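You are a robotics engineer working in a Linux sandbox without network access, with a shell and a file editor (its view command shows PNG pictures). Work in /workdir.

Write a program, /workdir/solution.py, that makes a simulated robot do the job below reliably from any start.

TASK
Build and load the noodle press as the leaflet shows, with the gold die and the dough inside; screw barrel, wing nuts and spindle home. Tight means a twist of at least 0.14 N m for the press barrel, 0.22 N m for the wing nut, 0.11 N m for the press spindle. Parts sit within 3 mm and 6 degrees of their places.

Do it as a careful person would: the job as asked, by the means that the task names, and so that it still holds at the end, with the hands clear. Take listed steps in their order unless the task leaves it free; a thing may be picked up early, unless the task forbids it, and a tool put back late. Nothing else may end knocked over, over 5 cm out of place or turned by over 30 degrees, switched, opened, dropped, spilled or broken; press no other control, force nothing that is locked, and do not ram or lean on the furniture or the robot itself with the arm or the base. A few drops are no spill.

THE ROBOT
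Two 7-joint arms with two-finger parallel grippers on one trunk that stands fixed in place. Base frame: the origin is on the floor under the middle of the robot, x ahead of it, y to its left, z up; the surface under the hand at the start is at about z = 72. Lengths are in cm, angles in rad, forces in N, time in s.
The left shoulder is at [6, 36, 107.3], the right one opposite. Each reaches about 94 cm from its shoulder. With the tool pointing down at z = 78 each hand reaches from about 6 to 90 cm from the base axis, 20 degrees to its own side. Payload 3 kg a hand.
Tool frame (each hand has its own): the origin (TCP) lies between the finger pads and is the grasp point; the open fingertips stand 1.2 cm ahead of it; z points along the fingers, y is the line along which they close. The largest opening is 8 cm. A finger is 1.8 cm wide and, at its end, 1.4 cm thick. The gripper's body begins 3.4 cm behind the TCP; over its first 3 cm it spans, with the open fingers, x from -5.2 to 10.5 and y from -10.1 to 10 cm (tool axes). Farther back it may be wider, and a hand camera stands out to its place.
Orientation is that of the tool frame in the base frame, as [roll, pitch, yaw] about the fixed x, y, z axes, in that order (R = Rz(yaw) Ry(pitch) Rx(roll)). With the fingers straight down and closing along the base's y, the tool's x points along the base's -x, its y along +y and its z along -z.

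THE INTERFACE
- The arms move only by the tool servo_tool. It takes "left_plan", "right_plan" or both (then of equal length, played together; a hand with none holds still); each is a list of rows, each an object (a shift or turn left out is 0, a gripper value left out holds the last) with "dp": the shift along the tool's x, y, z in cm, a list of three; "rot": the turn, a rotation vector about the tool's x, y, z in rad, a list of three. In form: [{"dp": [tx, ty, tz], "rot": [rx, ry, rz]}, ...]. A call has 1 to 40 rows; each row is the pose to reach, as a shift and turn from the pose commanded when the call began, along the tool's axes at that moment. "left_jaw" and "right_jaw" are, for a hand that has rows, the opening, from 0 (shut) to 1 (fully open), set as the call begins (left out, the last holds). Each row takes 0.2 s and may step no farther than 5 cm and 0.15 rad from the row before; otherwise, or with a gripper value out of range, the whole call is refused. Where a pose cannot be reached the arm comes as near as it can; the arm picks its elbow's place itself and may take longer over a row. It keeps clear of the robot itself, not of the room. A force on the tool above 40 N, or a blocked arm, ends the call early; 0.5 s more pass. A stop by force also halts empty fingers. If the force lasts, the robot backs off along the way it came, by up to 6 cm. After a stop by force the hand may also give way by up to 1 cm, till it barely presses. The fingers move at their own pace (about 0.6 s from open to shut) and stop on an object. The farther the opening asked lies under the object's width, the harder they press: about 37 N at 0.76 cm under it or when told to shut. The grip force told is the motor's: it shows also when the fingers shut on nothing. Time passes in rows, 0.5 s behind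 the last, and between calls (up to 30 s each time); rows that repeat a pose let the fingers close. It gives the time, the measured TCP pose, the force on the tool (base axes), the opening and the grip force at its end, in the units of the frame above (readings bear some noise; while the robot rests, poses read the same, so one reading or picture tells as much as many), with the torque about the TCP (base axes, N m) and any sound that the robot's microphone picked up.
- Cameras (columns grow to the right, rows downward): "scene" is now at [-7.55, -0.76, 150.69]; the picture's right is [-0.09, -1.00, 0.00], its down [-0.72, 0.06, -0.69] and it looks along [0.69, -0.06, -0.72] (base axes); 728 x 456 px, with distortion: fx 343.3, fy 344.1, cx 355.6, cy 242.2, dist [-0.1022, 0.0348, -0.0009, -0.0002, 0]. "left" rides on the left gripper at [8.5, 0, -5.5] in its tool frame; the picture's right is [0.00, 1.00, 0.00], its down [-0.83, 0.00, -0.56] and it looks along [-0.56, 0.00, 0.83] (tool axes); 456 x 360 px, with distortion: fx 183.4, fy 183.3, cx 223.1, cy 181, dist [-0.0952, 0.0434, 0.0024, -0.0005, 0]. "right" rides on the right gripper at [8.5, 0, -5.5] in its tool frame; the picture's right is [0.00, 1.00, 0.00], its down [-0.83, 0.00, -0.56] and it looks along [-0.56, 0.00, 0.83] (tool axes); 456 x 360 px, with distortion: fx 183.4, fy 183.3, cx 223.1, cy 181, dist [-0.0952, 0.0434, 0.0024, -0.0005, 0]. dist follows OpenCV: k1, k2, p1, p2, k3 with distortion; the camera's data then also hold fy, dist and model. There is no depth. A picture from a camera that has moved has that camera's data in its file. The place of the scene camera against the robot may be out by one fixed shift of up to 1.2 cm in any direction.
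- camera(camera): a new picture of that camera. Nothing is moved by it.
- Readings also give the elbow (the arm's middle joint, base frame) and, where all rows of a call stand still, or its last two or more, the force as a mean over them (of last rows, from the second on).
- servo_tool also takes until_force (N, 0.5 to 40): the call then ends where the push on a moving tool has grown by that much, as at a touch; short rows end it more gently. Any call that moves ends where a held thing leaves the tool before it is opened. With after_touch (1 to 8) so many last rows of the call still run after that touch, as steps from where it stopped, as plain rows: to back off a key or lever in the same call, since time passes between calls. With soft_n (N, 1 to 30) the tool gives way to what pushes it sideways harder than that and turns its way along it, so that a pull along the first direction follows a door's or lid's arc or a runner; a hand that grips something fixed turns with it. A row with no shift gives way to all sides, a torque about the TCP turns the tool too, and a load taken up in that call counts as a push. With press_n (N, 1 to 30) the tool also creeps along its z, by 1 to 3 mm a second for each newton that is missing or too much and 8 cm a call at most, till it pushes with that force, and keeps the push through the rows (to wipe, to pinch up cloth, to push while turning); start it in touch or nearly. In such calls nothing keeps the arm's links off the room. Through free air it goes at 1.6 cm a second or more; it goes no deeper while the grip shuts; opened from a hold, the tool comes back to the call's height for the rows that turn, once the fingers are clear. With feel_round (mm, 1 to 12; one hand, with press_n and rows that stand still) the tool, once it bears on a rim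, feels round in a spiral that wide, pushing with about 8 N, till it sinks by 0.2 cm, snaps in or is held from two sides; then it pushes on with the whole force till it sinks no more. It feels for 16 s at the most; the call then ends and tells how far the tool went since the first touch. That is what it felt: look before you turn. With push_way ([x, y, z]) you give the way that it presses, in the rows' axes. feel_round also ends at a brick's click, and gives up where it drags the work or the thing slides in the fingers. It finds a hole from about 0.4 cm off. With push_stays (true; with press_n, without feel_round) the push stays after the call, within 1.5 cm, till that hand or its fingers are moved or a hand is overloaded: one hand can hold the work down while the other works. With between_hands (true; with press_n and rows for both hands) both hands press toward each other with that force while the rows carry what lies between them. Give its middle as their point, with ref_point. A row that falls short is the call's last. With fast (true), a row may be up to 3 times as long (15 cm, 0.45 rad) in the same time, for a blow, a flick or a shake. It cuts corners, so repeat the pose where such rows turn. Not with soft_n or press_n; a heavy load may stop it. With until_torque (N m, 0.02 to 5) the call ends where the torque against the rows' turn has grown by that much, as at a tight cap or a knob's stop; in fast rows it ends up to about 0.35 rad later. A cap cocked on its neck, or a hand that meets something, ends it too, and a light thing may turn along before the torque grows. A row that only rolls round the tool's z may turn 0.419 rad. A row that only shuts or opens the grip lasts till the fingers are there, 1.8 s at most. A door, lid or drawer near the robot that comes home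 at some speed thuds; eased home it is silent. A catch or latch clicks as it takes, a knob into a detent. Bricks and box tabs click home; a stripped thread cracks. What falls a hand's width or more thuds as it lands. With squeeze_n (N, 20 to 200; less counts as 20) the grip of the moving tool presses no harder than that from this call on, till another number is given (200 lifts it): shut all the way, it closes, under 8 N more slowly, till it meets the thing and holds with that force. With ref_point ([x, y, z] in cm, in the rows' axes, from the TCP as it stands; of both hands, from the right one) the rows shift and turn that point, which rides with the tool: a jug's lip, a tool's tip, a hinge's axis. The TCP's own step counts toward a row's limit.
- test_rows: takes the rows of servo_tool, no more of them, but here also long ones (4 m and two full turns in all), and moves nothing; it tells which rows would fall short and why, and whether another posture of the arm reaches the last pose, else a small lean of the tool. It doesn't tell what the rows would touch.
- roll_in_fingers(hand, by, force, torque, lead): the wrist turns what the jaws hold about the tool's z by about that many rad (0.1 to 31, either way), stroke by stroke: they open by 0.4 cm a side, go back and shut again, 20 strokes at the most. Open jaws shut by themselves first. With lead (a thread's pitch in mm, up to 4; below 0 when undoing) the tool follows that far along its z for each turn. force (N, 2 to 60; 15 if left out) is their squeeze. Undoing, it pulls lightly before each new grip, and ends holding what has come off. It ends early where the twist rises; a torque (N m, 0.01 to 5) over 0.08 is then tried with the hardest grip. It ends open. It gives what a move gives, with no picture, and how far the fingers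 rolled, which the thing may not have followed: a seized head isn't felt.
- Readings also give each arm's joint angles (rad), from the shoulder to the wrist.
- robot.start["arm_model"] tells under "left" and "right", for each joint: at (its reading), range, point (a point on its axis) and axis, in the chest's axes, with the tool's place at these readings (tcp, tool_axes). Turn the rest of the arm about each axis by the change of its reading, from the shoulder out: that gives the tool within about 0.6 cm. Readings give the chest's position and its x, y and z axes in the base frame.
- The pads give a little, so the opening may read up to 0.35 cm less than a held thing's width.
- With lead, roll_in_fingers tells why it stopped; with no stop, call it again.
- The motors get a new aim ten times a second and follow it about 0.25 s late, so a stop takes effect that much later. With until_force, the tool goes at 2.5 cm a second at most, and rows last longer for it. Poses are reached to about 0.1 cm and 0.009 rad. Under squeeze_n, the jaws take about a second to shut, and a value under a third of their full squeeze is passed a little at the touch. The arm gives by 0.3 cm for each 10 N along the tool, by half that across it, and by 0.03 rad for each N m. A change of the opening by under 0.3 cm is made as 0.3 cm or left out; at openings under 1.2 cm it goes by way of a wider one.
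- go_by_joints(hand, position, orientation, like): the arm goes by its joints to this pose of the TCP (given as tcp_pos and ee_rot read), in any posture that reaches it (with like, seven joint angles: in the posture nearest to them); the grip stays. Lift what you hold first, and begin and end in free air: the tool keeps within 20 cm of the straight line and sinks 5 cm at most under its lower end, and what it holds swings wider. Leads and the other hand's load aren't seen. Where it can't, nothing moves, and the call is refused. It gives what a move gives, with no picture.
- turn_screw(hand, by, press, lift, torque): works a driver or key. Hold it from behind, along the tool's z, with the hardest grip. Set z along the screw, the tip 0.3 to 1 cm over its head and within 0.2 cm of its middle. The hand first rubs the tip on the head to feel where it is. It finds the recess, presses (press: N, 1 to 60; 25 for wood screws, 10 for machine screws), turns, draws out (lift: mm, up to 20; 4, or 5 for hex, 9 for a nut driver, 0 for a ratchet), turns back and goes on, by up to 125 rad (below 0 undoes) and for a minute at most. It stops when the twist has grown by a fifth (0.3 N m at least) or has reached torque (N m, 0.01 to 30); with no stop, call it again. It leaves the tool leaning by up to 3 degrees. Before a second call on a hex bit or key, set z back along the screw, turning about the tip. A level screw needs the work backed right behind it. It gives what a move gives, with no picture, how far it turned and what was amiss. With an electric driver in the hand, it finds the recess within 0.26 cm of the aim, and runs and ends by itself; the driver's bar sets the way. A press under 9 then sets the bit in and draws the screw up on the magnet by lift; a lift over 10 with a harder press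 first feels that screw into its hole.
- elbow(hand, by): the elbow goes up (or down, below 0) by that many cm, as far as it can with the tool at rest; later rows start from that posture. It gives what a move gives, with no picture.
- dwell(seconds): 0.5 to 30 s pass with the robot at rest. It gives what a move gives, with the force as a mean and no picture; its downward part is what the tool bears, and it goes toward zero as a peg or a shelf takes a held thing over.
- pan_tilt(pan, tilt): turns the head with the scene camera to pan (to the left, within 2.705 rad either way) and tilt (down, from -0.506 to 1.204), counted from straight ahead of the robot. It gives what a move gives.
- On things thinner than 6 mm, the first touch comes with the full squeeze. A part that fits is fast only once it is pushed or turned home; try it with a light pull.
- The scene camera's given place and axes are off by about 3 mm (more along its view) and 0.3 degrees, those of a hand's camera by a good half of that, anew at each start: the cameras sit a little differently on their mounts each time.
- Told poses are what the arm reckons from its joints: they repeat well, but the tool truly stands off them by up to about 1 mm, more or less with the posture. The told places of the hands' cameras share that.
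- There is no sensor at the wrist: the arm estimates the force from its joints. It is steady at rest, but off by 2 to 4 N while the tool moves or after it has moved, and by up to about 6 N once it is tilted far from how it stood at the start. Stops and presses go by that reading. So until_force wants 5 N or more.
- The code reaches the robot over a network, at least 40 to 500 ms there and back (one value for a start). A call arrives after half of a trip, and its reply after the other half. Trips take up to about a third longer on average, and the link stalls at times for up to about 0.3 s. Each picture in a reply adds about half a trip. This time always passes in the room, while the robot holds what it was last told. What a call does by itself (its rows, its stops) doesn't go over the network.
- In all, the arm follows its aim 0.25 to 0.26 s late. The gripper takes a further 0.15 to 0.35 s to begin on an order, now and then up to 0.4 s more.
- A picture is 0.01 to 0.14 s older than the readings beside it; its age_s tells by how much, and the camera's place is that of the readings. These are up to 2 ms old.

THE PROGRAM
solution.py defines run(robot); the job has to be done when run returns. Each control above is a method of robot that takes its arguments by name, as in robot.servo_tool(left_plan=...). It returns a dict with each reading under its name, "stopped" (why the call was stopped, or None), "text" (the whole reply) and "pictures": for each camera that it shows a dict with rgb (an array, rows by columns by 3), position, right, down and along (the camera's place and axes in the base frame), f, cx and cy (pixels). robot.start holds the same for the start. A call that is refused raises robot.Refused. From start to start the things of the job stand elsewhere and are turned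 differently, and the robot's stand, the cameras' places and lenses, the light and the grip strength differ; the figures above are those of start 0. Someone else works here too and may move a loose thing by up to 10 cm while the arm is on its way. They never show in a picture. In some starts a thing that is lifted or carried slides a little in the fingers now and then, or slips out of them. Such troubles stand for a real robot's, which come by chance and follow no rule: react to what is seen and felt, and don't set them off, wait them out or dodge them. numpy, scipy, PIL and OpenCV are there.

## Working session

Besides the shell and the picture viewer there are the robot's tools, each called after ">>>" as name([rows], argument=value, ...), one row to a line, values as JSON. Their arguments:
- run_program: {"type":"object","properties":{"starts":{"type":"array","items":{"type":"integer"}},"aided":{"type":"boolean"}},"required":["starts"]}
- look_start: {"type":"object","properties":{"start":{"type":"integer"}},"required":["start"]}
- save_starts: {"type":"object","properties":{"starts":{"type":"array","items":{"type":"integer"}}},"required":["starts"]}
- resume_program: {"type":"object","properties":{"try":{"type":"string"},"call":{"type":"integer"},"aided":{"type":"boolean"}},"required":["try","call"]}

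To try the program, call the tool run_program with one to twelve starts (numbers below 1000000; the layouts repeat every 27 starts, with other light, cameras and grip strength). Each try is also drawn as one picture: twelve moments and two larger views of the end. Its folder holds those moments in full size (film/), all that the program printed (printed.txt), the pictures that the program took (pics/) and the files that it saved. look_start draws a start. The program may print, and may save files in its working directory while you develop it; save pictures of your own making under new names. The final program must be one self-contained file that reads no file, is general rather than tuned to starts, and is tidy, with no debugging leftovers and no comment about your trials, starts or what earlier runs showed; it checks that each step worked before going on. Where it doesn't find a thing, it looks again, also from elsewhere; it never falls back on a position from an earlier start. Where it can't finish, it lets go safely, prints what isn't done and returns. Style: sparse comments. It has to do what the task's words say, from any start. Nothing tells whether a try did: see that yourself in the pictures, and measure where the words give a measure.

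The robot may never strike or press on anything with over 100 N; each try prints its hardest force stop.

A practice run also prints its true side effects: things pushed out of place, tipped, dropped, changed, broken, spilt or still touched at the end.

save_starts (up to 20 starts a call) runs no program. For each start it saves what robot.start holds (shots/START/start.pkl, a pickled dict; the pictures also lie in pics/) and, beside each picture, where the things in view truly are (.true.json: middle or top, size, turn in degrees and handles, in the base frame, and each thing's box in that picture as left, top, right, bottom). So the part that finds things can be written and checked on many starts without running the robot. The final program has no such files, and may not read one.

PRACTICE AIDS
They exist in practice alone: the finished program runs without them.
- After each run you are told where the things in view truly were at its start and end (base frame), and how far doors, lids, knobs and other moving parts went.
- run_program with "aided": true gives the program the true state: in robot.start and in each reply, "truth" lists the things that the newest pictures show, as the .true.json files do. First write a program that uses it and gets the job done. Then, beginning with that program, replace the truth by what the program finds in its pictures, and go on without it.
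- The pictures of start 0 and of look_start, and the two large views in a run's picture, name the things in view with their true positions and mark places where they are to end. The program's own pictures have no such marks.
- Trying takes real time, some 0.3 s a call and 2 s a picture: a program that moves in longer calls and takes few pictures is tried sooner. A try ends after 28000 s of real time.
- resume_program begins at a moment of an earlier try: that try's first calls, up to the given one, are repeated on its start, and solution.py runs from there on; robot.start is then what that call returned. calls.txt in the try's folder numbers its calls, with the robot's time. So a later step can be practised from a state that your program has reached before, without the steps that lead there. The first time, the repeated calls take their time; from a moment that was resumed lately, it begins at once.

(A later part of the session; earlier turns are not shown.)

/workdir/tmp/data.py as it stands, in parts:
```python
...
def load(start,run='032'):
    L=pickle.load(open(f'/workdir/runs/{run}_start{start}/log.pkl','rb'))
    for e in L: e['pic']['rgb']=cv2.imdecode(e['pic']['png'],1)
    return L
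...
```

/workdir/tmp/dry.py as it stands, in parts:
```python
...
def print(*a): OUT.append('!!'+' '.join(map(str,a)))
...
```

```bash
cd /workdir; cat src/50_view.py src/55_find.py; cat tmp/dl.py
```

```text
# ---------------------------------------------------------------- pictures

# log(R/G), log(G/B) and log brightness, and their spreads, once the board has been scaled to BOARD_RGB
BOARD_RGB = np.array([140, 160, 80])
TINTS = {
    'green': (-0.13, 0.62, 4.8, 0.03, 0.05, 0.35), 'wood': (0.21, 0.67, 4.85, 0.035, 0.055, 0.35),
    'pale': (0.08, 0.43, 5.15, 0.04, 0.06, 0.22), 'steel': (0.04, 0.47, 4.7, 0.09, 0.15, 0.5),
    'black': (0.05, 0.3, 3.5, 0.1, 0.18, 0.35), 'red': (1.0, 0.45, 4.4, 0.33, 0.13, 0.4),
    'gold': (0.3, 1.2, 4.5, 0.11, 0.27, 0.45), 'blue': (-0.32, -0.06, 4.05, 0.17, 0.13, 0.35),
    'yellow': (0.16, 0.79, 5.0, 0.04, 0.06, 0.22), 'orange': (0.6, 1.25, 4.3, 0.09, 0.3, 0.3),
    'teal': (-0.58, 0.42, 4.6, 0.16, 0.06, 0.25)}
METAL = ('steel', 'pale', 'black')
LOOKS = {'board': ('green',), 'stand': ('pale',), 'bridge': ('red',), 'yoke': ('teal',), 'cup': ('blue',),
         'piston': ('orange',), 'die': ('gold',), 'spindle': ('black',), 'ribbon die': ('pale',), 'barrel': METAL,
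         'dough': ('yellow',), 'nut': METAL, 'leaflet': METAL}
TONES = np.array([[0.33, 1, 0], [0.33, -1, 0.8], [0.33, 0, -0.8]], np.float32)
FAINT_EDGE = 3.5
PALM_SLOPE = 0.68
TABLE_TOP = np.clip(130 * level(np.arange(0, 2 * np.pi, 0.01)), [-90, -18.9, -0.6], [90, 80, -0.6])
# share: the part of the outline that the pictures bear out; sight: how much outline they show
Fit = namedtuple('Fit', 'thing share sight')


def lookup(image, uv):
    flat = uv.astype(np.float32).reshape(len(uv), -1, 2)
    return cv2.remap(image, flat, None, cv2.INTER_LINEAR).reshape(*uv.shape[:-1], -1)


class Lens:
    """What has been learnt about a hand's camera: how it sits off its told place, and its colour gains."""

    def __init__(self):
        self.offset, self.gain, self.calibrated = np.zeros(3), np.ones(3), False


class View:
    def __init__(self, picture, tool_pose, opening, lens):
        self.picture, self.tool, self.lens = picture, tool_pose, lens
        self.axes = np.array([picture['right'], picture['down'], picture['along']], float)
        self.size = np.array([picture['rgb'].shape[1], int(picture['cy'] + PALM_SLOPE * picture['fy'])])
        self.fingers = [Thing('finger', tool_pose @ spin(a) @ pose([0, opening / 2, 0])) for a in (0, np.pi)]

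    @property
    def eye(self):
        return self.picture['position'] + self.tool[:3, :3] @ self.lens.offset

    def smoothed(self, sigma):
        return cv2.GaussianBlur((self.picture['rgb'] * self.lens.gain).astype(np.float32), (0, 0), sigma)

    @cached_property
    def slopes(self):
        tones = self.smoothed(0.7) @ TONES
        return [cv2.Sobel(tones, cv2.CV_32F, dx, 1 - dx, scale=1 / 8) for dx in (1, 0)]

    @cached_property
    def grain(self):
        """The edges' direction as a doubled angle, weighted by how plain they are."""
        gx, gy = self.slopes
        xx, yy, xy = dot(gx, gx), dot(gy, gy), dot(gx, gy)
        return cv2.GaussianBlur(np.dstack([xx - yy, 2 * xy]) / (xx + yy + FAINT_EDGE ** 2)[..., None], (0, 0), 0.8)

    @cached_property
    def tints(self):
        r, g, b = np.moveaxis(np.log(self.smoothed(0.7) + 12), -1, 0)
        features = np.dstack([r - g, g - b, (r + g + b) / 3])
        odds = {name: (1 + dot(*[(features - np.float32(t[:3])) / np.float32(t[3:])] * 2) / 8) ** -5.5 / np.float32(np.prod(t[3:]))
                for name, t in TINTS.items()}
        total = sum(odds.values()) + 1e-3
        return {name: (odd / total).astype(np.float16) for name, odd in odds.items()}

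    def likeness(self, kind):
        return sum(self.tints[name].astype(np.float32) for name in LOOKS[kind])

    def project(self, points):
        local = (points - self.eye) @ self.axes.T
        depth = np.maximum(local[..., 2], 0.5)
        x, y = np.clip(local[..., 0] / depth, -3, 3), np.clip(local[..., 1] / depth, -3, 3)
        r2 = np.minimum(x * x + y * y, 4)
        k1, k2, p1, p2, k3 = self.picture['dist']
        radial = 1 + r2 * (k1 + r2 * (k2 + r2 * k3))
        u = (x * radial + 2 * p1 * x * y + p2 * (r2 + 2 * x * x)) * self.picture['f'] + self.picture['cx']
        v = (y * radial + 2 * p2 * x * y + p1 * (r2 + 2 * y * y)) * self.picture['fy'] + self.picture['cy']
        return np.stack([u, v], -1)

    def sees(self, points, things):
        uv = self.project(points)
        seen = ((uv > 4) & (uv < self.size - 5)).all(1) & ((points - self.eye) @ self.axes[2] > 2)
        rays = unit(points - self.eye)
        for thing in things:
            near = np.flatnonzero(seen & (norm(across(thing.p - self.eye, rays)) < thing.shape.radius + 0.2))
            if len(near) and thing.kind != 'board':
                local = carry(inv(thing.T), np.vstack([self.eye, points[near]]))
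                for solid in thing.shape.solids:
                    seen[near] &= ~solid.hides(local[1:], local[0], 0.1)
        return seen

    def outline(self, thing):
        """Indexes of the thing's edge points that would show as edges."""
        shape, eye = thing.shape, carry(inv(thing.T), self.eye[None])[0]
        rays = eye - shape.points
        front1, front2 = dot(shape.faces1, rays) > 0, dot(shape.faces2, rays) > 0
        shown = (front1 != front2) | shape.sharp & front1
        if thing.kind == 'nut':  # its steep faces mirror the floor and do not stand out from it
            shown &= front1 & (shape.faces1 @ thing.up > 0.6) | front2 & (shape.faces2 @ thing.up > 0.6)
        index = np.flatnonzero(shown)
        for solid in shape.solids:
            index = index[~solid.hides(shape.points[index], eye, -0.03)]
        return index

    def edges(self, thing, index):
        """The pixels of edge points, the edges' normals there and how much each counts."""
        points = carry(thing.T, thing.shape.points[index])
        uv = self.project(points)
        along = (self.project(points + 0.02 * thing.shape.tangents[index] @ thing.T[:3, :3].T) - uv) / 0.02
        return points, uv, unit(along[:, ::-1] * [-1, 1]), np.minimum(norm(along) * thing.shape.lengths[index] / 4, 1.5)

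    def crossings(self, uv, normals, reach):
        """Offsets and strengths of the picture's edges along each normal."""
        steps = np.arange(-reach, reach + 1.0)
        gx, gy = (lookup(slope, uv[:, None] + steps[:, None] * normals[:, None]) for slope in self.slopes)
        nx, ny = normals.T[..., None, None]
        rise, skew = norm(gx * nx + gy * ny), norm(gy * nx - gx * ny)
        before, here, after = rise[:, :-2], rise[:, 1:-1], rise[:, 2:]
        peak = (here > before) & (here >= after)
        offsets = steps[1:-1] + 0.5 * (before - after) / np.minimum(before - 2 * here + after, -1e-6) * peak
        return offsets, peak * here ** 2 / (here ** 2 + 4 * skew[:, 1:-1] ** 2 + FAINT_EDGE ** 2)

    def uncovered(self, things):
        """A mask of the pixels that the known things and the gripper leave unexplained."""
        mask = np.ones(self.picture['rgb'].shape[:2], np.uint8)
        mask[self.size[1]:] = 0
        for thing in [*things, *self.fingers]:
            for solid in thing.shape.solids if thing.kind != 'board' else ():
                corners = carry(thing.T, solid.corners)
                corners = np.vstack([corners, (corners + np.roll(corners, 1, 0)) / 2])
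                corners = corners[(corners - self.eye) @ self.axes[2] > 1]
                if len(corners) > 2:
                    cv2.fillConvexPoly(mask, cv2.convexHull(self.project(corners).round().astype(np.int32)), 0)
        return cv2.erode(mask, np.ones((3, 3), np.uint8)).astype(np.float32)


def moved(T, step):
    return pose(T[:3, 3] + step[..., :3], turn(step[..., 3:]) @ T[:3, :3])


def fit(thing, views, world, slack, spreads=(0.3, 0.15, 0.06, 0.0), basis=np.eye(3), bare=False):
    """Draws the thing's edges onto those of the pictures. slack: how far it may be off, along and about the basis."""
    frame = np.kron(np.eye(2), basis) * slack
    start, total, share, sight = thing.T, np.zeros(6), 0.0, 0.0
    for spread in spreads:
        thing = Thing(thing.kind, moved(start, frame @ total))
        nudged = moved(start, (total + 1e-3 * np.eye(6)) @ frame.T)
        sets = []
        for view in views:
            index = view.outline(thing)
            index = index[view.sees(carry(thing.T, thing.shape.points[index]), [] if bare else [*world, *view.fingers])]
            if len(index) > 3:
                points, uv, normals, weights = view.edges(thing, index)
                rates = dot(view.project(carry(nudged, thing.shape.points[index])) - uv, normals).T / 1e-3
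                sigma = 0.8 + spread * view.picture['f'] / norm(points - view.eye).mean()
                sets.append((rates, weights, sigma, *view.crossings(uv, normals, int(2.5 * sigma) + 2)))
        step = np.zeros(6)
        for _ in range(5):
            normal, pull, borne, sight = np.eye(6), -total, 0.0, 0.0
            for rates, weights, sigma, offsets, strengths in sets:
                odds = strengths * np.exp(-0.5 * ((offsets - (rates @ step)[:, None]) / sigma) ** 2)
                trust = weights / (odds.sum(1) + 0.25) / (2 * sigma ** 2)
                normal += rates.T @ (rates * (trust * odds.sum(1))[:, None])
                pull = pull + rates.T @ (trust * dot(odds, offsets))
                borne, sight = borne + weights @ odds.max(1), sight + weights.sum()
            step, share = np.linalg.solve(normal, pull), borne / max(sight, 1e-6)
        total = total + step
    return Fit(Thing(thing.kind, moved(start, frame @ total)), share, sight)


# ---------------------------------------------------------------- finding things

GRID = np.stack(np.meshgrid(np.arange(55, 110, 0.5), np.arange(-64, 38, 0.5), [0], indexing='ij'), -1)[:, :, 0]
# the ways a thing can rest: the vertical in its own axes, the height of its middle and the odds against that way
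RESTS = {
    'board': [(Z, 0.6, 0)], 'stand': [(Z, 0, 0)], 'ribbon die': [(Z, 0.5, 0)], 'die': [(Z, 0.5, 0)],
    'bridge': [(Z, 0.8, 0), (-Z, 0.8, 0.2)], 'yoke': [(Z, 0.6, 0), (Y, 1.5, 0.2)],
    'cup': [(Z, 1.8, 0), (-Z, 1.8, 0.15), ((0, 1, 0.07), 2.65, 0.15)],
    'barrel': [(Z, 2.9, 0), (-Z, 2.9, 0.15), ((0, 1, -0.13), 2.4, 0.15)],
    'dough': [(Z, 1.6, 0), (Y, 1.43, 0.15)],
    'piston': [(Z, 1.5, 0), (-Z, 1.5, 0.15), ((0, 1, -0.35), 1.35, 0.15)],
    'nut': [((0.34, 0.94, 0), 0.82, 0), ((-0.34, 0.94, 0), 0.82, 0), ((0, 0.84, -0.545), 0.7, 0.03),
            (Z, 1.05, 0.03), (-Z, 1.05, 0.15)],
    'spindle': [(Y, 1.93, 0), (-Z, 3.15, 0.15)],
}


def calibrate(views):
    """Sets a camera's colour gains by the green board, and its place by the finger pads."""
    lens = views[0].lens
    r, g, b = pixels = np.vstack([v.picture['rgb'].reshape(-1, 3)[::5] for v in views]).T.astype(float)
    green = (g > r) & (g < 1.3 * r) & (g > 1.4 * b)
    if green.sum() < 500:
        raise Trouble('the green board is not in sight')
    lens.gain = BOARD_RGB / np.median(pixels[:, green], 1)
    pads = [fit(Thing('pads', v.tool), [v], [], [0.3] * 3 + [0] * 3, bare=True).thing for v in views]
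    lens.offset = lens.offset - np.median([(inv(v.tool) @ p.T)[:3, 3] for v, p in zip(views, pads)], 0)
    lens.calibrated = True


def clue_maps(kind, views, known):
    """For each view: the edges, the kind's colour and what is in sight. The floor beyond the table has no colour."""
    maps, board = [], next((t for t in known if t.kind == 'board'), None)
    for view in views:
        colour, mask = view.likeness(kind), view.uncovered(known)
        if board:
            table = view.project(carry(board.T, TABLE_TOP)).astype(np.int32)
            colour = colour * cv2.fillPoly(np.zeros_like(mask), [table], 1)
            cv2.polylines(mask, [table], True, 0, 6)
        maps.append(np.dstack([view.grain, colour - 0.35, np.ones_like(colour)]) * mask[..., None])
    return maps


def match(thing, shifts, views, maps):
    """For each shift of the thing, how well its edges and colour agree with the pictures."""
    shape, score, sight = thing.shape, np.zeros(len(shifts)), np.zeros(len(shifts))
    core = carry(thing.T, shape.core)
    for view, clues in zip(views, maps):
        if view.sees(core, []).any():
            index = view.outline(thing)
            index = index[::1 + len(index) // (50 if len(shifts) > 1 else 500)]
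            points, _, normals, weights = view.edges(thing, index)
            nx, ny = normals.T
            seen = lookup(clues, view.project(np.vstack([points, core]) + shifts[:, None]))
            rim, inside = seen[:, :len(points)], seen[:, len(points):]
            weights = weights / weights.sum()
            score += dot(rim[..., :2], np.c_[nx * nx - ny * ny, 2 * nx * ny]) @ weights
            score += 0.6 * inside[..., 2].mean(1)
            sight += rim[..., 3] @ weights
    return score / (sight.clip(0.6) + min(0.7, 0.2 * len(views)))


def top_view(views, maps, height):
    """How much each place of the grid looks like the kind, seen on a plane at this height above the table."""
    seen = sum(lookup(clues, v.project(GRID + (TABLE + height) * Z)) for v, clues in zip(views, maps))
    return (seen[..., 2] + 0.35 * seen[..., 3]) / (seen[..., 3] + 0.2 * min(len(views), 5))


def find_leaflet(views, known):
    """Finds the leaflet by the line along which its foot stands on the table."""
    heat, best, best_score = top_view(views, clue_maps('leaflet', views, known), 0), [], 120
    around = np.moveaxis(np.mgrid[-46:47, -46:47, :1], 0, -1)[:, :, 0] / 2
    for yaw in np.radians(np.arange(-130, -49, 2)):
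        along, back, _ = np.moveaxis(around @ turn(yaw * Z), -1, 0)
        scores = cv2.filter2D(heat, -1, (abs(along) < 21) * np.sign(back) * (abs(back) < 2.5), borderType=cv2.BORDER_CONSTANT)
        if scores.max() > best_score:
            foot = GRID[np.unravel_index(scores.argmax(), scores.shape)] + TABLE * Z
            best, best_score = [Thing('leaflet', pose(foot, turn(yaw * Z)))], scores.max()
    return best


def spots(kind, views, maps, near, within):
    """Places on the table where the pictures suggest this kind of thing."""
    heat = top_view(views, maps, 0.8 + RESTS[kind][0][1]) ** 2 * (GRID[..., 0] < 97)
    heat = cv2.GaussianBlur(heat, (0, 0), 0.6 * SHAPES[kind].radius, borderType=cv2.BORDER_CONSTANT)
    if near is not None:
        heat *= norm((GRID - near)[..., :2]) < within
    found, peak = [], heat.max()
    while len(found) < (6 if LOOKS[kind] is METAL else 3) and heat.max() > max(0.2 * peak, 0.003):
        found.append(GRID[np.unravel_index(heat.argmax(), heat.shape)])
        heat[norm(GRID - found[-1]) < max(3, 0.4 * SHAPES[kind].radius)] = 0
    return found


def nearest_rest(thing):
    rests = [(unit(np.array(up, float)), height, against) for up, height, against in RESTS[thing.kind]]
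    if thing.kind in ROUND:
        rests = [(np.r_[norm(up[:2]) * unit(thing.up[:2]), up[2]], height, against) for up, height, against in rests]
    return max(rests, key=lambda rest: rest[0] @ thing.up)


def footing(thing, world):
    """How far the thing floats above the floor, and the way in which the floor rises under it."""
    points = carry(thing.T, thing.shape.points)
    floor = floor_height(points, world)
    rise = across((floor - floor.mean()) @ (points - thing.p), Z)
    return (points[:, 2] - floor).min(), unit(rise) * (np.ptp(floor) > 0.1)


def laid_flat(thing, world):
    up, height, _ = nearest_rest(thing)
    z = thing.p[2] if thing.kind in BARS else floor_height(thing.p[None], world)[0] + height
    return Thing(thing.kind, pose([*thing.p[:2], z], turn(swing(thing.T[:3, :3] @ up, Z)) @ thing.T[:3, :3]))


def polish(starts, views, known, maps):
    """The best fit of a loose thing from these starts, lying flat or leaning, and its score."""
    kind, tried = starts[0].kind, []
    tilt = min(0.15, 0.7 / starts[0].shape.radius)

    def attempt(start, flat):
        slack = [0.4, 0.4, 0.4 * (kind in BARS), 0, 0, 0.15] if flat else [0.4, 0.4, 0.2, 0.1, 0.1, 0.15]
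        thing = fit(laid_flat(start, known) if flat else start, views, known, slack).thing
        gap, rise = footing(thing, known)
        against = nearest_rest(thing)[2] + (0 if flat else 0.02 if rise.any() or kind in BARS else 0.15 if kind == 'spindle' else 0.08)
        against += 0.25 * max(-0.15 - gap, (gap - 0.2) * (kind not in BARS), 0)
        tried.append((match(thing, np.zeros((1, 3)), views, maps)[0] - against, thing))

    def best():
        return max(tried, key=lambda t: t[0])[::-1]

    for start in starts:
        attempt(start, True)
    for start in {id(t): t for t in (best()[0], *starts[:3])}.values() if kind not in FIXED else ():
        attempt(start, False)
        rise = footing(start, known)[1]
        for angle in (0.15, 0.3, 0.5) if rise.any() and kind not in BARS else ():
            leaning = Thing(kind, moved(laid_flat(start, known).T, np.r_[0, 0, 0, np.cross(rise, Z) * angle]))
            attempt(Thing(kind, shifted(leaning.T, -footing(leaning, known)[0] * Z)), False)
    for i, step in enumerate(np.random.default_rng(0).normal(size=(8 * (kind not in FIXED), 6))):
        attempt(Thing(kind, moved(best()[0].T, step * [0.3, 0.3, 0.1, tilt, tilt, tilt])), i % 2 == 0)
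    return best()


def find(kind, views, known, near=None, within=3.0):
    """The likeliest thing of this kind that the known things do not account for, and its score."""
    maps, radius, trials = clue_maps(kind, views, known), SHAPES[kind].radius, []
    steps = np.linspace(-1, 1, 9) * (0.9 + 0.25 * radius)
    shifts = np.array(list(itertools.product(steps, steps, (0, 0.7, 1.3) if kind in BARS else (0,))))
    blurs = [0.35 * (steps[1] - steps[0]) * v.picture['f'] / (v.eye[2] - TABLE) for v in views]
    soft = [cv2.GaussianBlur(m, (0, 0), b) * np.float32([np.hypot(1, b / 2)] * 2 + [1, 1]) for m, b in zip(maps, blurs)]
    for place, spot in enumerate(spots(kind, views, maps, near, within)):
        for up, height, against in RESTS[kind]:
            on_end = abs(up[2]) == 1
            count = 1 if on_end and kind in (*ROUND, 'ribbon die') else 48 if radius > 6 else 20
            start = pose(R=turn(swing(unit(np.array(up, float)), Z)))
            for yaw in -np.arange(max(count // 2, 1) if on_end else count) * 2 * np.pi / count:
                thing = Thing(kind, shifted(spin(yaw) @ start, spot + (floor_height(spot[None], known)[0] + height) * Z))
                scores = match(thing, shifts, views, soft)
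                trials.append((against - scores.max(), (place, up[2]), Thing(kind, shifted(thing.T, shifts[scores.argmax()]))))
    trials.sort(key=lambda t: t[0])
    best_of_its_sort = {sort: thing for _, sort, thing in trials[::-1]}
    starts = [thing for _, _, thing in trials[:5]]
    starts += [thing for _, sort, thing in trials[5:] if best_of_its_sort[sort] is thing][:4]
    if radius > 6:
        starts = [fit(t, views, known, [2, 2, 0.3, 0.03, 0.03, 0.2], (0.08 * radius, 0.04 * radius)).thing for t in starts[:3]]
    return polish(starts, views, known, maps) if starts else (None, 0)


def furnishings(board):
    """The board with what is fixed on it."""
    if board.T[1, 0] > 0:
        board = Thing('board', board.T @ spin(np.pi))
    return [board, Thing('rails', board.T @ pose([-21.5, 5, 0])), Thing('block', board.T @ pose([26, 9.5, 0]))]


exec(open('/workdir/tmp/data.py').read())
np.set_printoptions(precision=2,suppress=True,linewidth=200)
def dload(d):
    L=pickle.load(open(f'/workdir/runs/{d}/log.pkl','rb')); V=[]
    for e in L:
        e['pic']['rgb']=cv2.imdecode(e['pic']['png'],1); lens=Lens(); lens.__dict__.update(e['lens'])
        V.append(View(e['pic'],e['T'],e['opening'],lens)); e['W']=[Thing(*t) for t in e['world']]
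    return L,V
def show(d,idx,cols=3,scale=1.0):
    L,V=dload(d); sheet([cv2.resize(V[i].picture['rgb'][::-1,::-1],None,fx=scale,fy=scale,interpolation=cv2.INTER_CUBIC) for i in idx],cols)
```

```bash
cd /workdir; cat runs/038_start8/log.txt | cut -c1-220; python3 -c "
import pickle
for r in pickle.load(open('runs/038_start8/readings.pkl','rb'))[-12:]: print(r['call'],r['name'],round(r['time'],1),r['opts'],r.get('tcp_pos'),r.get('opening'),r.get('grasp_force'),r.get('contact_force'),(r['stopped'] or '')[:60])
"; cat runs/038_start15/log.txt | grep -E "pinch|HOLD" | cut -c1-160
```

```text
   > ['left hand out of reach, approached as far as the arm can: row 1']
  23 #10 v2 elbow left 0.30 0.04
  23 #11 v3 closely yoke 1.05 [89.72 13.66 72.83] t8 y-96.0 ERR [ 0.02 -0.04 -0.07] t8 y84
  30 #13 v4 look bridge 0.99 [81.93 23.54 74.6 ] t0 y-90.1 ERR [-0.07  0.04  0.  ] t0 y-90
  33 #15 v5 look bridge 1.01 [81.94 23.48 74.58] t0 y-90.1 ERR [-0.06 -0.02 -0.02] t0 y-90
  33 #15 v5 both bridge 1.00 [81.94 23.5  74.59] t0 y-90.1 ERR [-0.06  0.   -0.01] t0 y-90
  33 #15 v5 move bridge 1.88 [81.94 23.5  74.59] t0 y-90.1 left hold((0, 0, 0), 5.8, '') [63.1 13.6 74. ]
  43 #18 v5 grip bridge 5.79 27.20 [-0.04 -0.   -0.03]
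   > ['right hand out of reach, approached as far as the arm can: row 1']
  68 #27 v5 elbow right -0.39 -0.21
  68 #28 v6 look nut 0.83 [69.7   1.47 73.42] t90 ERR [0.1  0.07 0.02] t90 y-90
   > ['right hand out of reach, approached as far as the arm can: row 1']
  72 #30 v6 elbow right -0.26 -0.26
  72 #31 v7 look nut 0.83 [69.66  1.38 73.42] t90 ERR [ 0.06 -0.02  0.02] t90 y-90
  72 #31 v7 both nut 0.82 [69.67  1.41 73.42] t90 ERR [0.07 0.01 0.02] t90 y-90
  72 #31 v7 move nut 15.70 [69.67  1.41 73.42] t90 right hold((0, 0, 0.75), 3.7, 'tip up') [62.77 -7.17 74.76]
   > ['right hand out of reach, approached as far as the arm can: row 1']
  77 #33 v7 elbow right -0.25 -0.25
  83 #35 v7 grip nut 3.63 27.20 [-0.02  0.03 -0.02]
   > stop: stopped in row 7 (right hand): the held thing left the tool; the commanded pose is now the measured one
   > ['heard: thud']
!! Traceback (most recent call last):
  File "solution.py", line 2110, in run
    move_aside(cell,cell.known('yoke'))
    ~~~~~~~~~~^^^^^^^^^^^^^^^^^^^^^^^^^
  File "solution.py", line 1629, in move_aside
    move = take(cell, part, lambda world: plan_step(part, world, hands, None, future), depth)
  File "solution.py", line 1458, in take
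    if clear_way(cell, part, plan, move, depth):
       ~~~~~~~~~^^^^^^^^^^^^^^^^^^^^^^^^^^^^^^^
  File "solution.py", line 1653, in clear_way
    if not cell.built and depth < 2 and ease(part, [*cell.fixed, cell.stand]) >= AWKWARD and make_room(cell, part, depth):
                                                                                             ~~~~~~~~~^^^^^^^^^^^^^^^^^^^
  File "solution.py", line 1701, in make_room
    move_aside(cell, other, [Thing('stand', freed.place @ freed.grasp.in_hand)], depth + 1)
    ~~~~~~~~~~^^^^^^^^^^^^^^^^^^^^^^^^^^^^^^^^^^^^^^^^^^^^^^^^^^^^^^^^^^^^^^^^^^^^^^^^^^^^^
  File "solution.py", line 1631, in move_aside
    put_down(cell, cell.hands[move.grasp.hand], move.place)
    ~~~~~~~~^^^^^^^^^^^^^^^^^^^^^^^^^^^^^^^^^^^^^^^^^^^^^^^
  File "solution.py", line 1539, in put_down
    hand.go(shifted(place, 2 * Z))
    ~~~~~~~^^^^^^^^^^^^^^^^^^^^^^^
  File "solution.py", line 1191, in go
    self.check_hold()
    ~~~~~~~~~~~~~~~^^
  File "solution.py", line 1090, in check_hold
    raise Trouble(f'the {self.load.kind} slipped in the fingers')
<run_path>.Trouble: the nut slipped in the fingers

24 servo_tool 60.7 {'left_plan': 12} [38.08, 46.93, 101.15] 7.58 0.1 [3.6, 0.7, -0.4] 
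25 servo_tool 65.1 {'right_plan': 17, 'right_jaw': 1.0} [64.37, -5.83, 87.44] 8.0 0.1 [-2.6, -0.4, -1.3] 
26 servo_tool 66.5 {'right_plan': 2} [68.85, 1.11, 85.35] 8.0 0.0 [-2.3, 0.7, -2.0] 
27 elbow 68.0 {'hand': 'right', 'by': 30} [68.88, 1.11, 85.24] 8.0 0.0 [-1.4, 0.4, -1.8] 
29 servo_tool 70.9 {'right_plan': 4, 'right_jaw': 0.65} [68.85, 1.21, 79.33] 5.2 0.1 [-1.1, 0.7, -1.4] 
30 elbow 72.2 {'hand': 'right', 'by': 30} [68.84, 1.17, 79.29] 5.2 0.1 [-0.9, 0.2, -1.6] 
32 servo_tool 76.4 {'right_plan': 2, 'right_jaw': 0.65} [68.92, 1.37, 79.17] 5.2 0.1 [-2.1, 1.0, -1.5] 
33 elbow 77.6 {'hand': 'right', 'by': 30} [68.92, 1.38, 79.18] 5.2 0.0 [-2.1, 1.1, -1.5] 
34 servo_tool 81.3 {'until_force': 7.5, 'right_plan': 14} [68.91, 1.39, 74.18] 5.2 0.0 [-1.8, 0.4, -0.5] 
35 servo_tool 83.6 {'squeeze_n': 200, 'right_plan': 2, 'right_jaw': 0.0} [68.9, 1.44, 74.19] 3.63 27.2 [-1.2, 0.3, -0.4] 
36 servo_tool 85.1 {'right_plan': 3} [68.88, 1.38, 78.72] 3.63 27.0 [-1.8, -0.4, -2.8] 
37 servo_tool 87.4 {'right_plan': 15} [68.95, 1.29, 81.99] 0.0 13.4 [0.9, 0.9, -2.3] stopped in row 7 (right hand): the held thing left the tool;
  12 #8 v0 pinch dough 2.92 2.92 0.10 0.70
  16 #11 v0 pinch dough 2.86 2.86 0.80 1.10
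  21 #15 v0 pinch dough 2.81 2.82 0.00 0.10
  25 #18 v0 pinch dough 2.75 2.75 1.10 0.50
  29 #21 v0 pinch dough 2.70 2.69 0.90 1.30
HOLD 165.0 2.72/1.6 2.72/2.2 2.72/1.7 2.72/1.7 [([72.1, -19.9, 75.1], 168.0, 0)]
  66 #43 v2 pinch dough 2.92 2.96 0.80 0.40
  70 #46 v2 pinch dough 2.86 2.86 0.90 0.80
  75 #50 v2 pinch dough 2.81 2.82 0.90 0.70
HOLD 168.0 2.86/2.1 2.86/1.8 2.86/1.5 2.86/2.2 [([72.1, -19.9, 75.0], 168.0, 0)]
 112 #73 v4 pinch dough 2.92 2.96 0.10 0.00
 116 #76 v4 pinch dough 2.86 2.86 0.10 0.10
 120 #79 v4 pinch dough 2.81 2.86 0.10 0.10
 123 #82 v4 pinch dough 2.75 2.62 2.00 1.70
 127 #85 v4 pinch dough 2.70 2.72 10.90 0.00
 131 #88 v4 pinch dough 2.64 2.65 1.10 0.80
HOLD 168.0 2.65/1.0 2.65/1.4 2.65/0.7 2.65/0.8 [([72.2, -19.9, 75.2], 172.0, 0)]
 169 #110 v6 pinch dough 2.92 2.96 0.10 0.10
 172 #113 v6 pinch dough 2.86 2.86 0.20 0.60
 176 #116 v6 pinch dough 2.81 2.82 0.60 0.60
HOLD 171.0 2.82/0.7 2.82/1.1 2.82/1.2 2.82/1.0 [([72.2, -20.0, 75.2], 171.0, 0)]
 213 #137 v8 pinch dough 2.92 2.92 0.00 0.10
 217 #140 v8 pinch dough 2.86 2.92 0.10 0.00
 220 #143 v8 pinch dough 2.81 2.82 0.00 0.10
 224 #146 v8 pinch dough 2.75 2.72 0.10 0.10
 228 #149 v8 pinch dough 2.70 2.72 0.00 0.10
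 232 #152 v8 pinch dough 2.64 2.65 0.40 0.70
 236 #155 v8 pinch dough 2.59 2.58 0.40 1.20
 239 #158 v8 pinch dough 2.53 2.55 1.60 1.50
HOLD 172.0 2.55/1.4 2.55/1.4 2.62/3.2 2.62/2.9 [([71.9, -19.7, 75.0], 178.0, 0)]
 276 #181 v10 pinch dough 2.92 2.92 0.00 0.00
 280 #184 v10 pinch dough 2.86 2.82 0.10 0.10
 283 #187 v10 pinch dough 2.81 2.82 0.10 0.00
 287 #190 v10 pinch dough 2.75 2.72 0.00 0.10
 291 #193 v10 pinch dough 2.70 2.72 0.10 0.20
 294 #196 v10 pinch dough 2.64 2.65 0.20 0.30
 298 #199 v10 pinch dough 2.59 2.58 0.30 0.50
 302 #202 v10 pinch dough 2.53 2.58 2.60 1.30
HOLD 178.0 2.62/2.9 2.62/2.4 2.62/3.2 2.62/2.8 [([71.9, -19.8, 75.0], 178.0, 0)]
```

```bash
cd /workdir; for d in runs/037_* runs/038_*; do echo "== $d $(grep -i -E 'broken' $d/printed.txt | head -1 | cut -c1-100)"; grep -E "pinch|HOLD|grip dough" $d/log.txt | awk '{ if ($1=="HOLD") printf "| y%s %s\n",$2,$6; else printf "%s>%s/%s,%s ", $6,$7,$8,$9}' | cut -c1-260; done | head -120
```

```text
== runs/037_start10 
== runs/037_start12 
== runs/037_start14 
== runs/037_start15 
== runs/037_start16 
== runs/037_start18 
== runs/037_start4 
== runs/037_start8 
== runs/038_start10 
2.92>2.92/1.00,0.60 2.86>2.88/1.20,1.60 2.81>2.82/0.80,0.80 | y176.0 2.82/0.9
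2.92>2.92/0.40,1.40 2.86>2.72/2.00,1.40 2.81>2.84/0.90,1.10 | y169.0 2.84/0.3
2.92>2.94/0.70,1.00 2.86>2.88/1.40,1.50 2.81>2.80/0.30,1.00 2.75>2.76/1.30,0.90 | y169.0 2.76/1.4
2.92>2.92/0.70,0.30 2.86>2.84/0.60,0.50 2.81>2.68/1.80,1.40 2.75>2.68/1.80,1.40 | y159.0 2.68/1.2
2.92>2.94/0.10,0.00 2.86>2.88/0.70,1.30 2.81>2.80/0.50,0.70 2.75>2.76/0.90,0.80 | y159.0 2.76/0.6
2.92>2.96/0.10,0.10 2.86>2.88/0.80,1.40 2.81>2.82/1.00,0.90 | y157.0 2.82/1.1
== runs/038_start14 
2.92>2.91/0.10,0.30 2.86>2.86/0.60,0.40 2.81>2.68/1.50,1.50 2.75>2.73/0.10,0.00 2.70>2.83/0.00,0.00 2.64>2.83/0.10,0.10 2.59>2.63/1.00,0.90 | y-74.0 2.63/1.1
2.92>2.91/0.10,0.00 2.86>2.91/0.00,0.00 2.81>2.83/1.40,1.00 | y-73.0 2.83/1.5
2.92>2.94/0.00,0.00 2.86>2.83/0.00,0.10 2.81>2.83/0.10,0.00 2.75>2.83/0.10,0.00 2.70>2.83/0.00,0.00 2.64>2.57/1.40,1.00 | y-74.0 2.57/0.9
2.92>2.89/0.10,0.00 2.86>2.89/0.20,0.00 2.81>2.78/0.00,0.10 2.75>2.78/0.00,0.00 2.70>2.78/0.00,0.00 2.64>2.78/0.10,0.10 2.59>2.55/2.40,2.00 | y-73.0 2.57/2.9
2.92>2.94/0.00,0.00 2.86>2.83/0.00,0.10 2.81>2.83/0.00,0.10 2.75>2.83/0.10,0.00 2.70>2.70/0.00,0.10 2.64>2.81/0.10,0.00 2.59>2.60/2.20,3.10 | y-71.0 2.57/2.4
2.92>2.91/0.10,0.10 2.86>2.91/0.00,0.10 2.81>2.81/0.10,0.10 2.75>2.81/0.10,0.10 2.70>2.81/0.00,0.00 2.64>2.81/0.10,0.00 2.59>2.55/1.40,1.50 | y-71.0 2.57/2.2
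== runs/038_start15 
2.92>2.92/0.10,0.70 2.86>2.86/0.80,1.10 2.81>2.82/0.00,0.10 2.75>2.75/1.10,0.50 2.70>2.69/0.90,1.30 | y165.0 2.72/1.7
2.92>2.96/0.80,0.40 2.86>2.86/0.90,0.80 2.81>2.82/0.90,0.70 | y168.0 2.86/2.2
2.92>2.96/0.10,0.00 2.86>2.86/0.10,0.10 2.81>2.86/0.10,0.10 2.75>2.62/2.00,1.70 2.70>2.72/10.90,0.00 2.64>2.65/1.10,0.80 | y168.0 2.65/0.8
2.92>2.96/0.10,0.10 2.86>2.86/0.20,0.60 2.81>2.82/0.60,0.60 | y171.0 2.82/1.0
2.92>2.92/0.00,0.10 2.86>2.92/0.10,0.00 2.81>2.82/0.00,0.10 2.75>2.72/0.10,0.10 2.70>2.72/0.00,0.10 2.64>2.65/0.40,0.70 2.59>2.58/0.40,1.20 2.53>2.55/1.60,1.50 | y172.0 2.62/2.9
2.92>2.92/0.00,0.00 2.86>2.82/0.10,0.10 2.81>2.82/0.10,0.00 2.75>2.72/0.00,0.10 2.70>2.72/0.10,0.20 2.64>2.65/0.20,0.30 2.59>2.58/0.30,0.50 2.53>2.58/2.60,1.30 | y178.0 2.62/2.8
== runs/038_start16 
2.92>2.81/1.10,0.90 2.86>3.04/0.10,0.10 2.81>2.81/0.80,1.30 | y104.0 2.81/0.6
2.92>2.96/0.00,0.00 2.86>2.77/0.00,0.30 2.81>2.96/0.00,0.00 2.75>2.70/1.10,1.50 | y105.0 2.70/1.0
2.92>2.81/0.80,0.10 2.86>3.00/0.00,0.00 2.81>2.81/0.50,0.30 2.75>2.74/1.30,1.10 | y104.0 2.74/1.6
2.92>2.89/0.00,0.10 2.86>3.00/0.10,0.10 2.81>2.74/1.00,1.40 | y102.0 2.77/3.0
2.92>2.85/1.70,0.70 2.86>2.96/0.00,0.00 2.81>2.96/0.10,0.20 2.75>2.70/1.70,1.50 | y101.0 2.70/1.5
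2.92>2.89/0.10,0.50 2.86>3.00/0.00,0.00 2.81>2.74/0.70,0.90 | y96.0 2.74/1.1
== runs/038_start18 
2.92>2.96/0.20,0.00 2.86>2.96/0.10,0.00 2.81>2.96/0.10,0.00 2.75>2.70/0.50,1.50 2.70>2.62/1.80,2.50 | y-33.0 2.62/1.6
2.92>2.91/0.80,1.50 2.86>3.01/0.00,0.00 2.81>2.74/1.50,1.10 | y-31.0 2.74/1.9
2.92>2.98/0.10,0.10 2.86>2.70/2.00,1.60 2.81>2.74/1.60,1.40 | y-37.0 2.74/1.5
2.92>2.86/1.20,0.70 2.86>2.90/0.10,0.20 2.81>2.75/2.00,2.30 | y-37.0 2.75/2.1
2.92>2.90/0.80,0.40 2.86>2.85/0.30,0.80 2.81>2.75/1.30,1.10 | y-40.0 2.75/1.0
2.92>3.07/0.10,0.00 2.86>2.98/0.10,0.00 2.81>2.82/0.50,0.40 2.75>2.74/1.00,1.40 | y-39.0 2.74/1.4
== runs/038_start20 
2.92>2.93/1.10,0.10 2.86>2.85/0.40,0.70 2.81>2.66/1.00,2.10 2.75>2.75/0.00,0.00 2.70>2.85/0.10,0.10 2.64>2.58/1.10,1.40 | y21.0 2.66/2.6
2.92>2.96/0.10,0.10 2.86>2.89/0.40,0.60 2.81>2.81/1.40,1.50 | y17.0 2.81/1.2
2.92>2.94/0.20,0.60 2.86>2.87/0.70,1.00 2.81>2.79/2.00,0.70 | y18.0 2.87/2.3
2.92>2.96/0.10,0.00 2.86>2.87/0.00,0.10 2.81>2.77/0.20,0.30 2.75>2.77/0.00,0.00 2.70>2.72/2.00,0.80 | y18.0 2.72/0.9
2.92>2.96/0.10,0.10 2.86>2.87/0.10,0.00 2.81>2.87/0.00,0.20 2.75>2.77/0.50,0.40 2.70>2.70/0.80,0.80 | y20.0 2.70/0.5
2.92>2.96/0.00,0.10 2.86>2.87/0.20,0.00 2.81>2.77/0.60,0.70 | y19.0 2.79/0.7
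== runs/038_start4 
2.92>2.92/0.70,1.00 2.86>3.03/0.00,0.00 2.81>2.75/0.80,2.00 | y106.0 2.82/3.3
2.92>2.89/0.50,0.50 2.86>2.99/0.10,0.10 2.81>2.65/2.00,1.70 2.75>2.79/1.00,1.20 | y103.0 2.86/3.0
2.92>2.92/1.00,0.50 2.86>3.03/0.00,0.00 2.81>2.75/0.70,1.20 | y109.0 2.75/1.2
2.92>2.92/1.20,0.70 2.86>3.03/0.00,0.10 2.81>2.75/1.10,1.40 | y108.0 2.75/1.4
2.92>2.89/0.60,0.30 2.86>2.89/1.20,1.60 2.81>2.72/0.70,1.40 | y109.0 2.72/1.1
2.92>2.89/0.10,0.30 2.86>2.99/0.00,0.00 2.81>2.99/0.10,0.00 2.75>2.72/1.60,1.10 | y102.0 2.72/1.4
== runs/038_start8 
```

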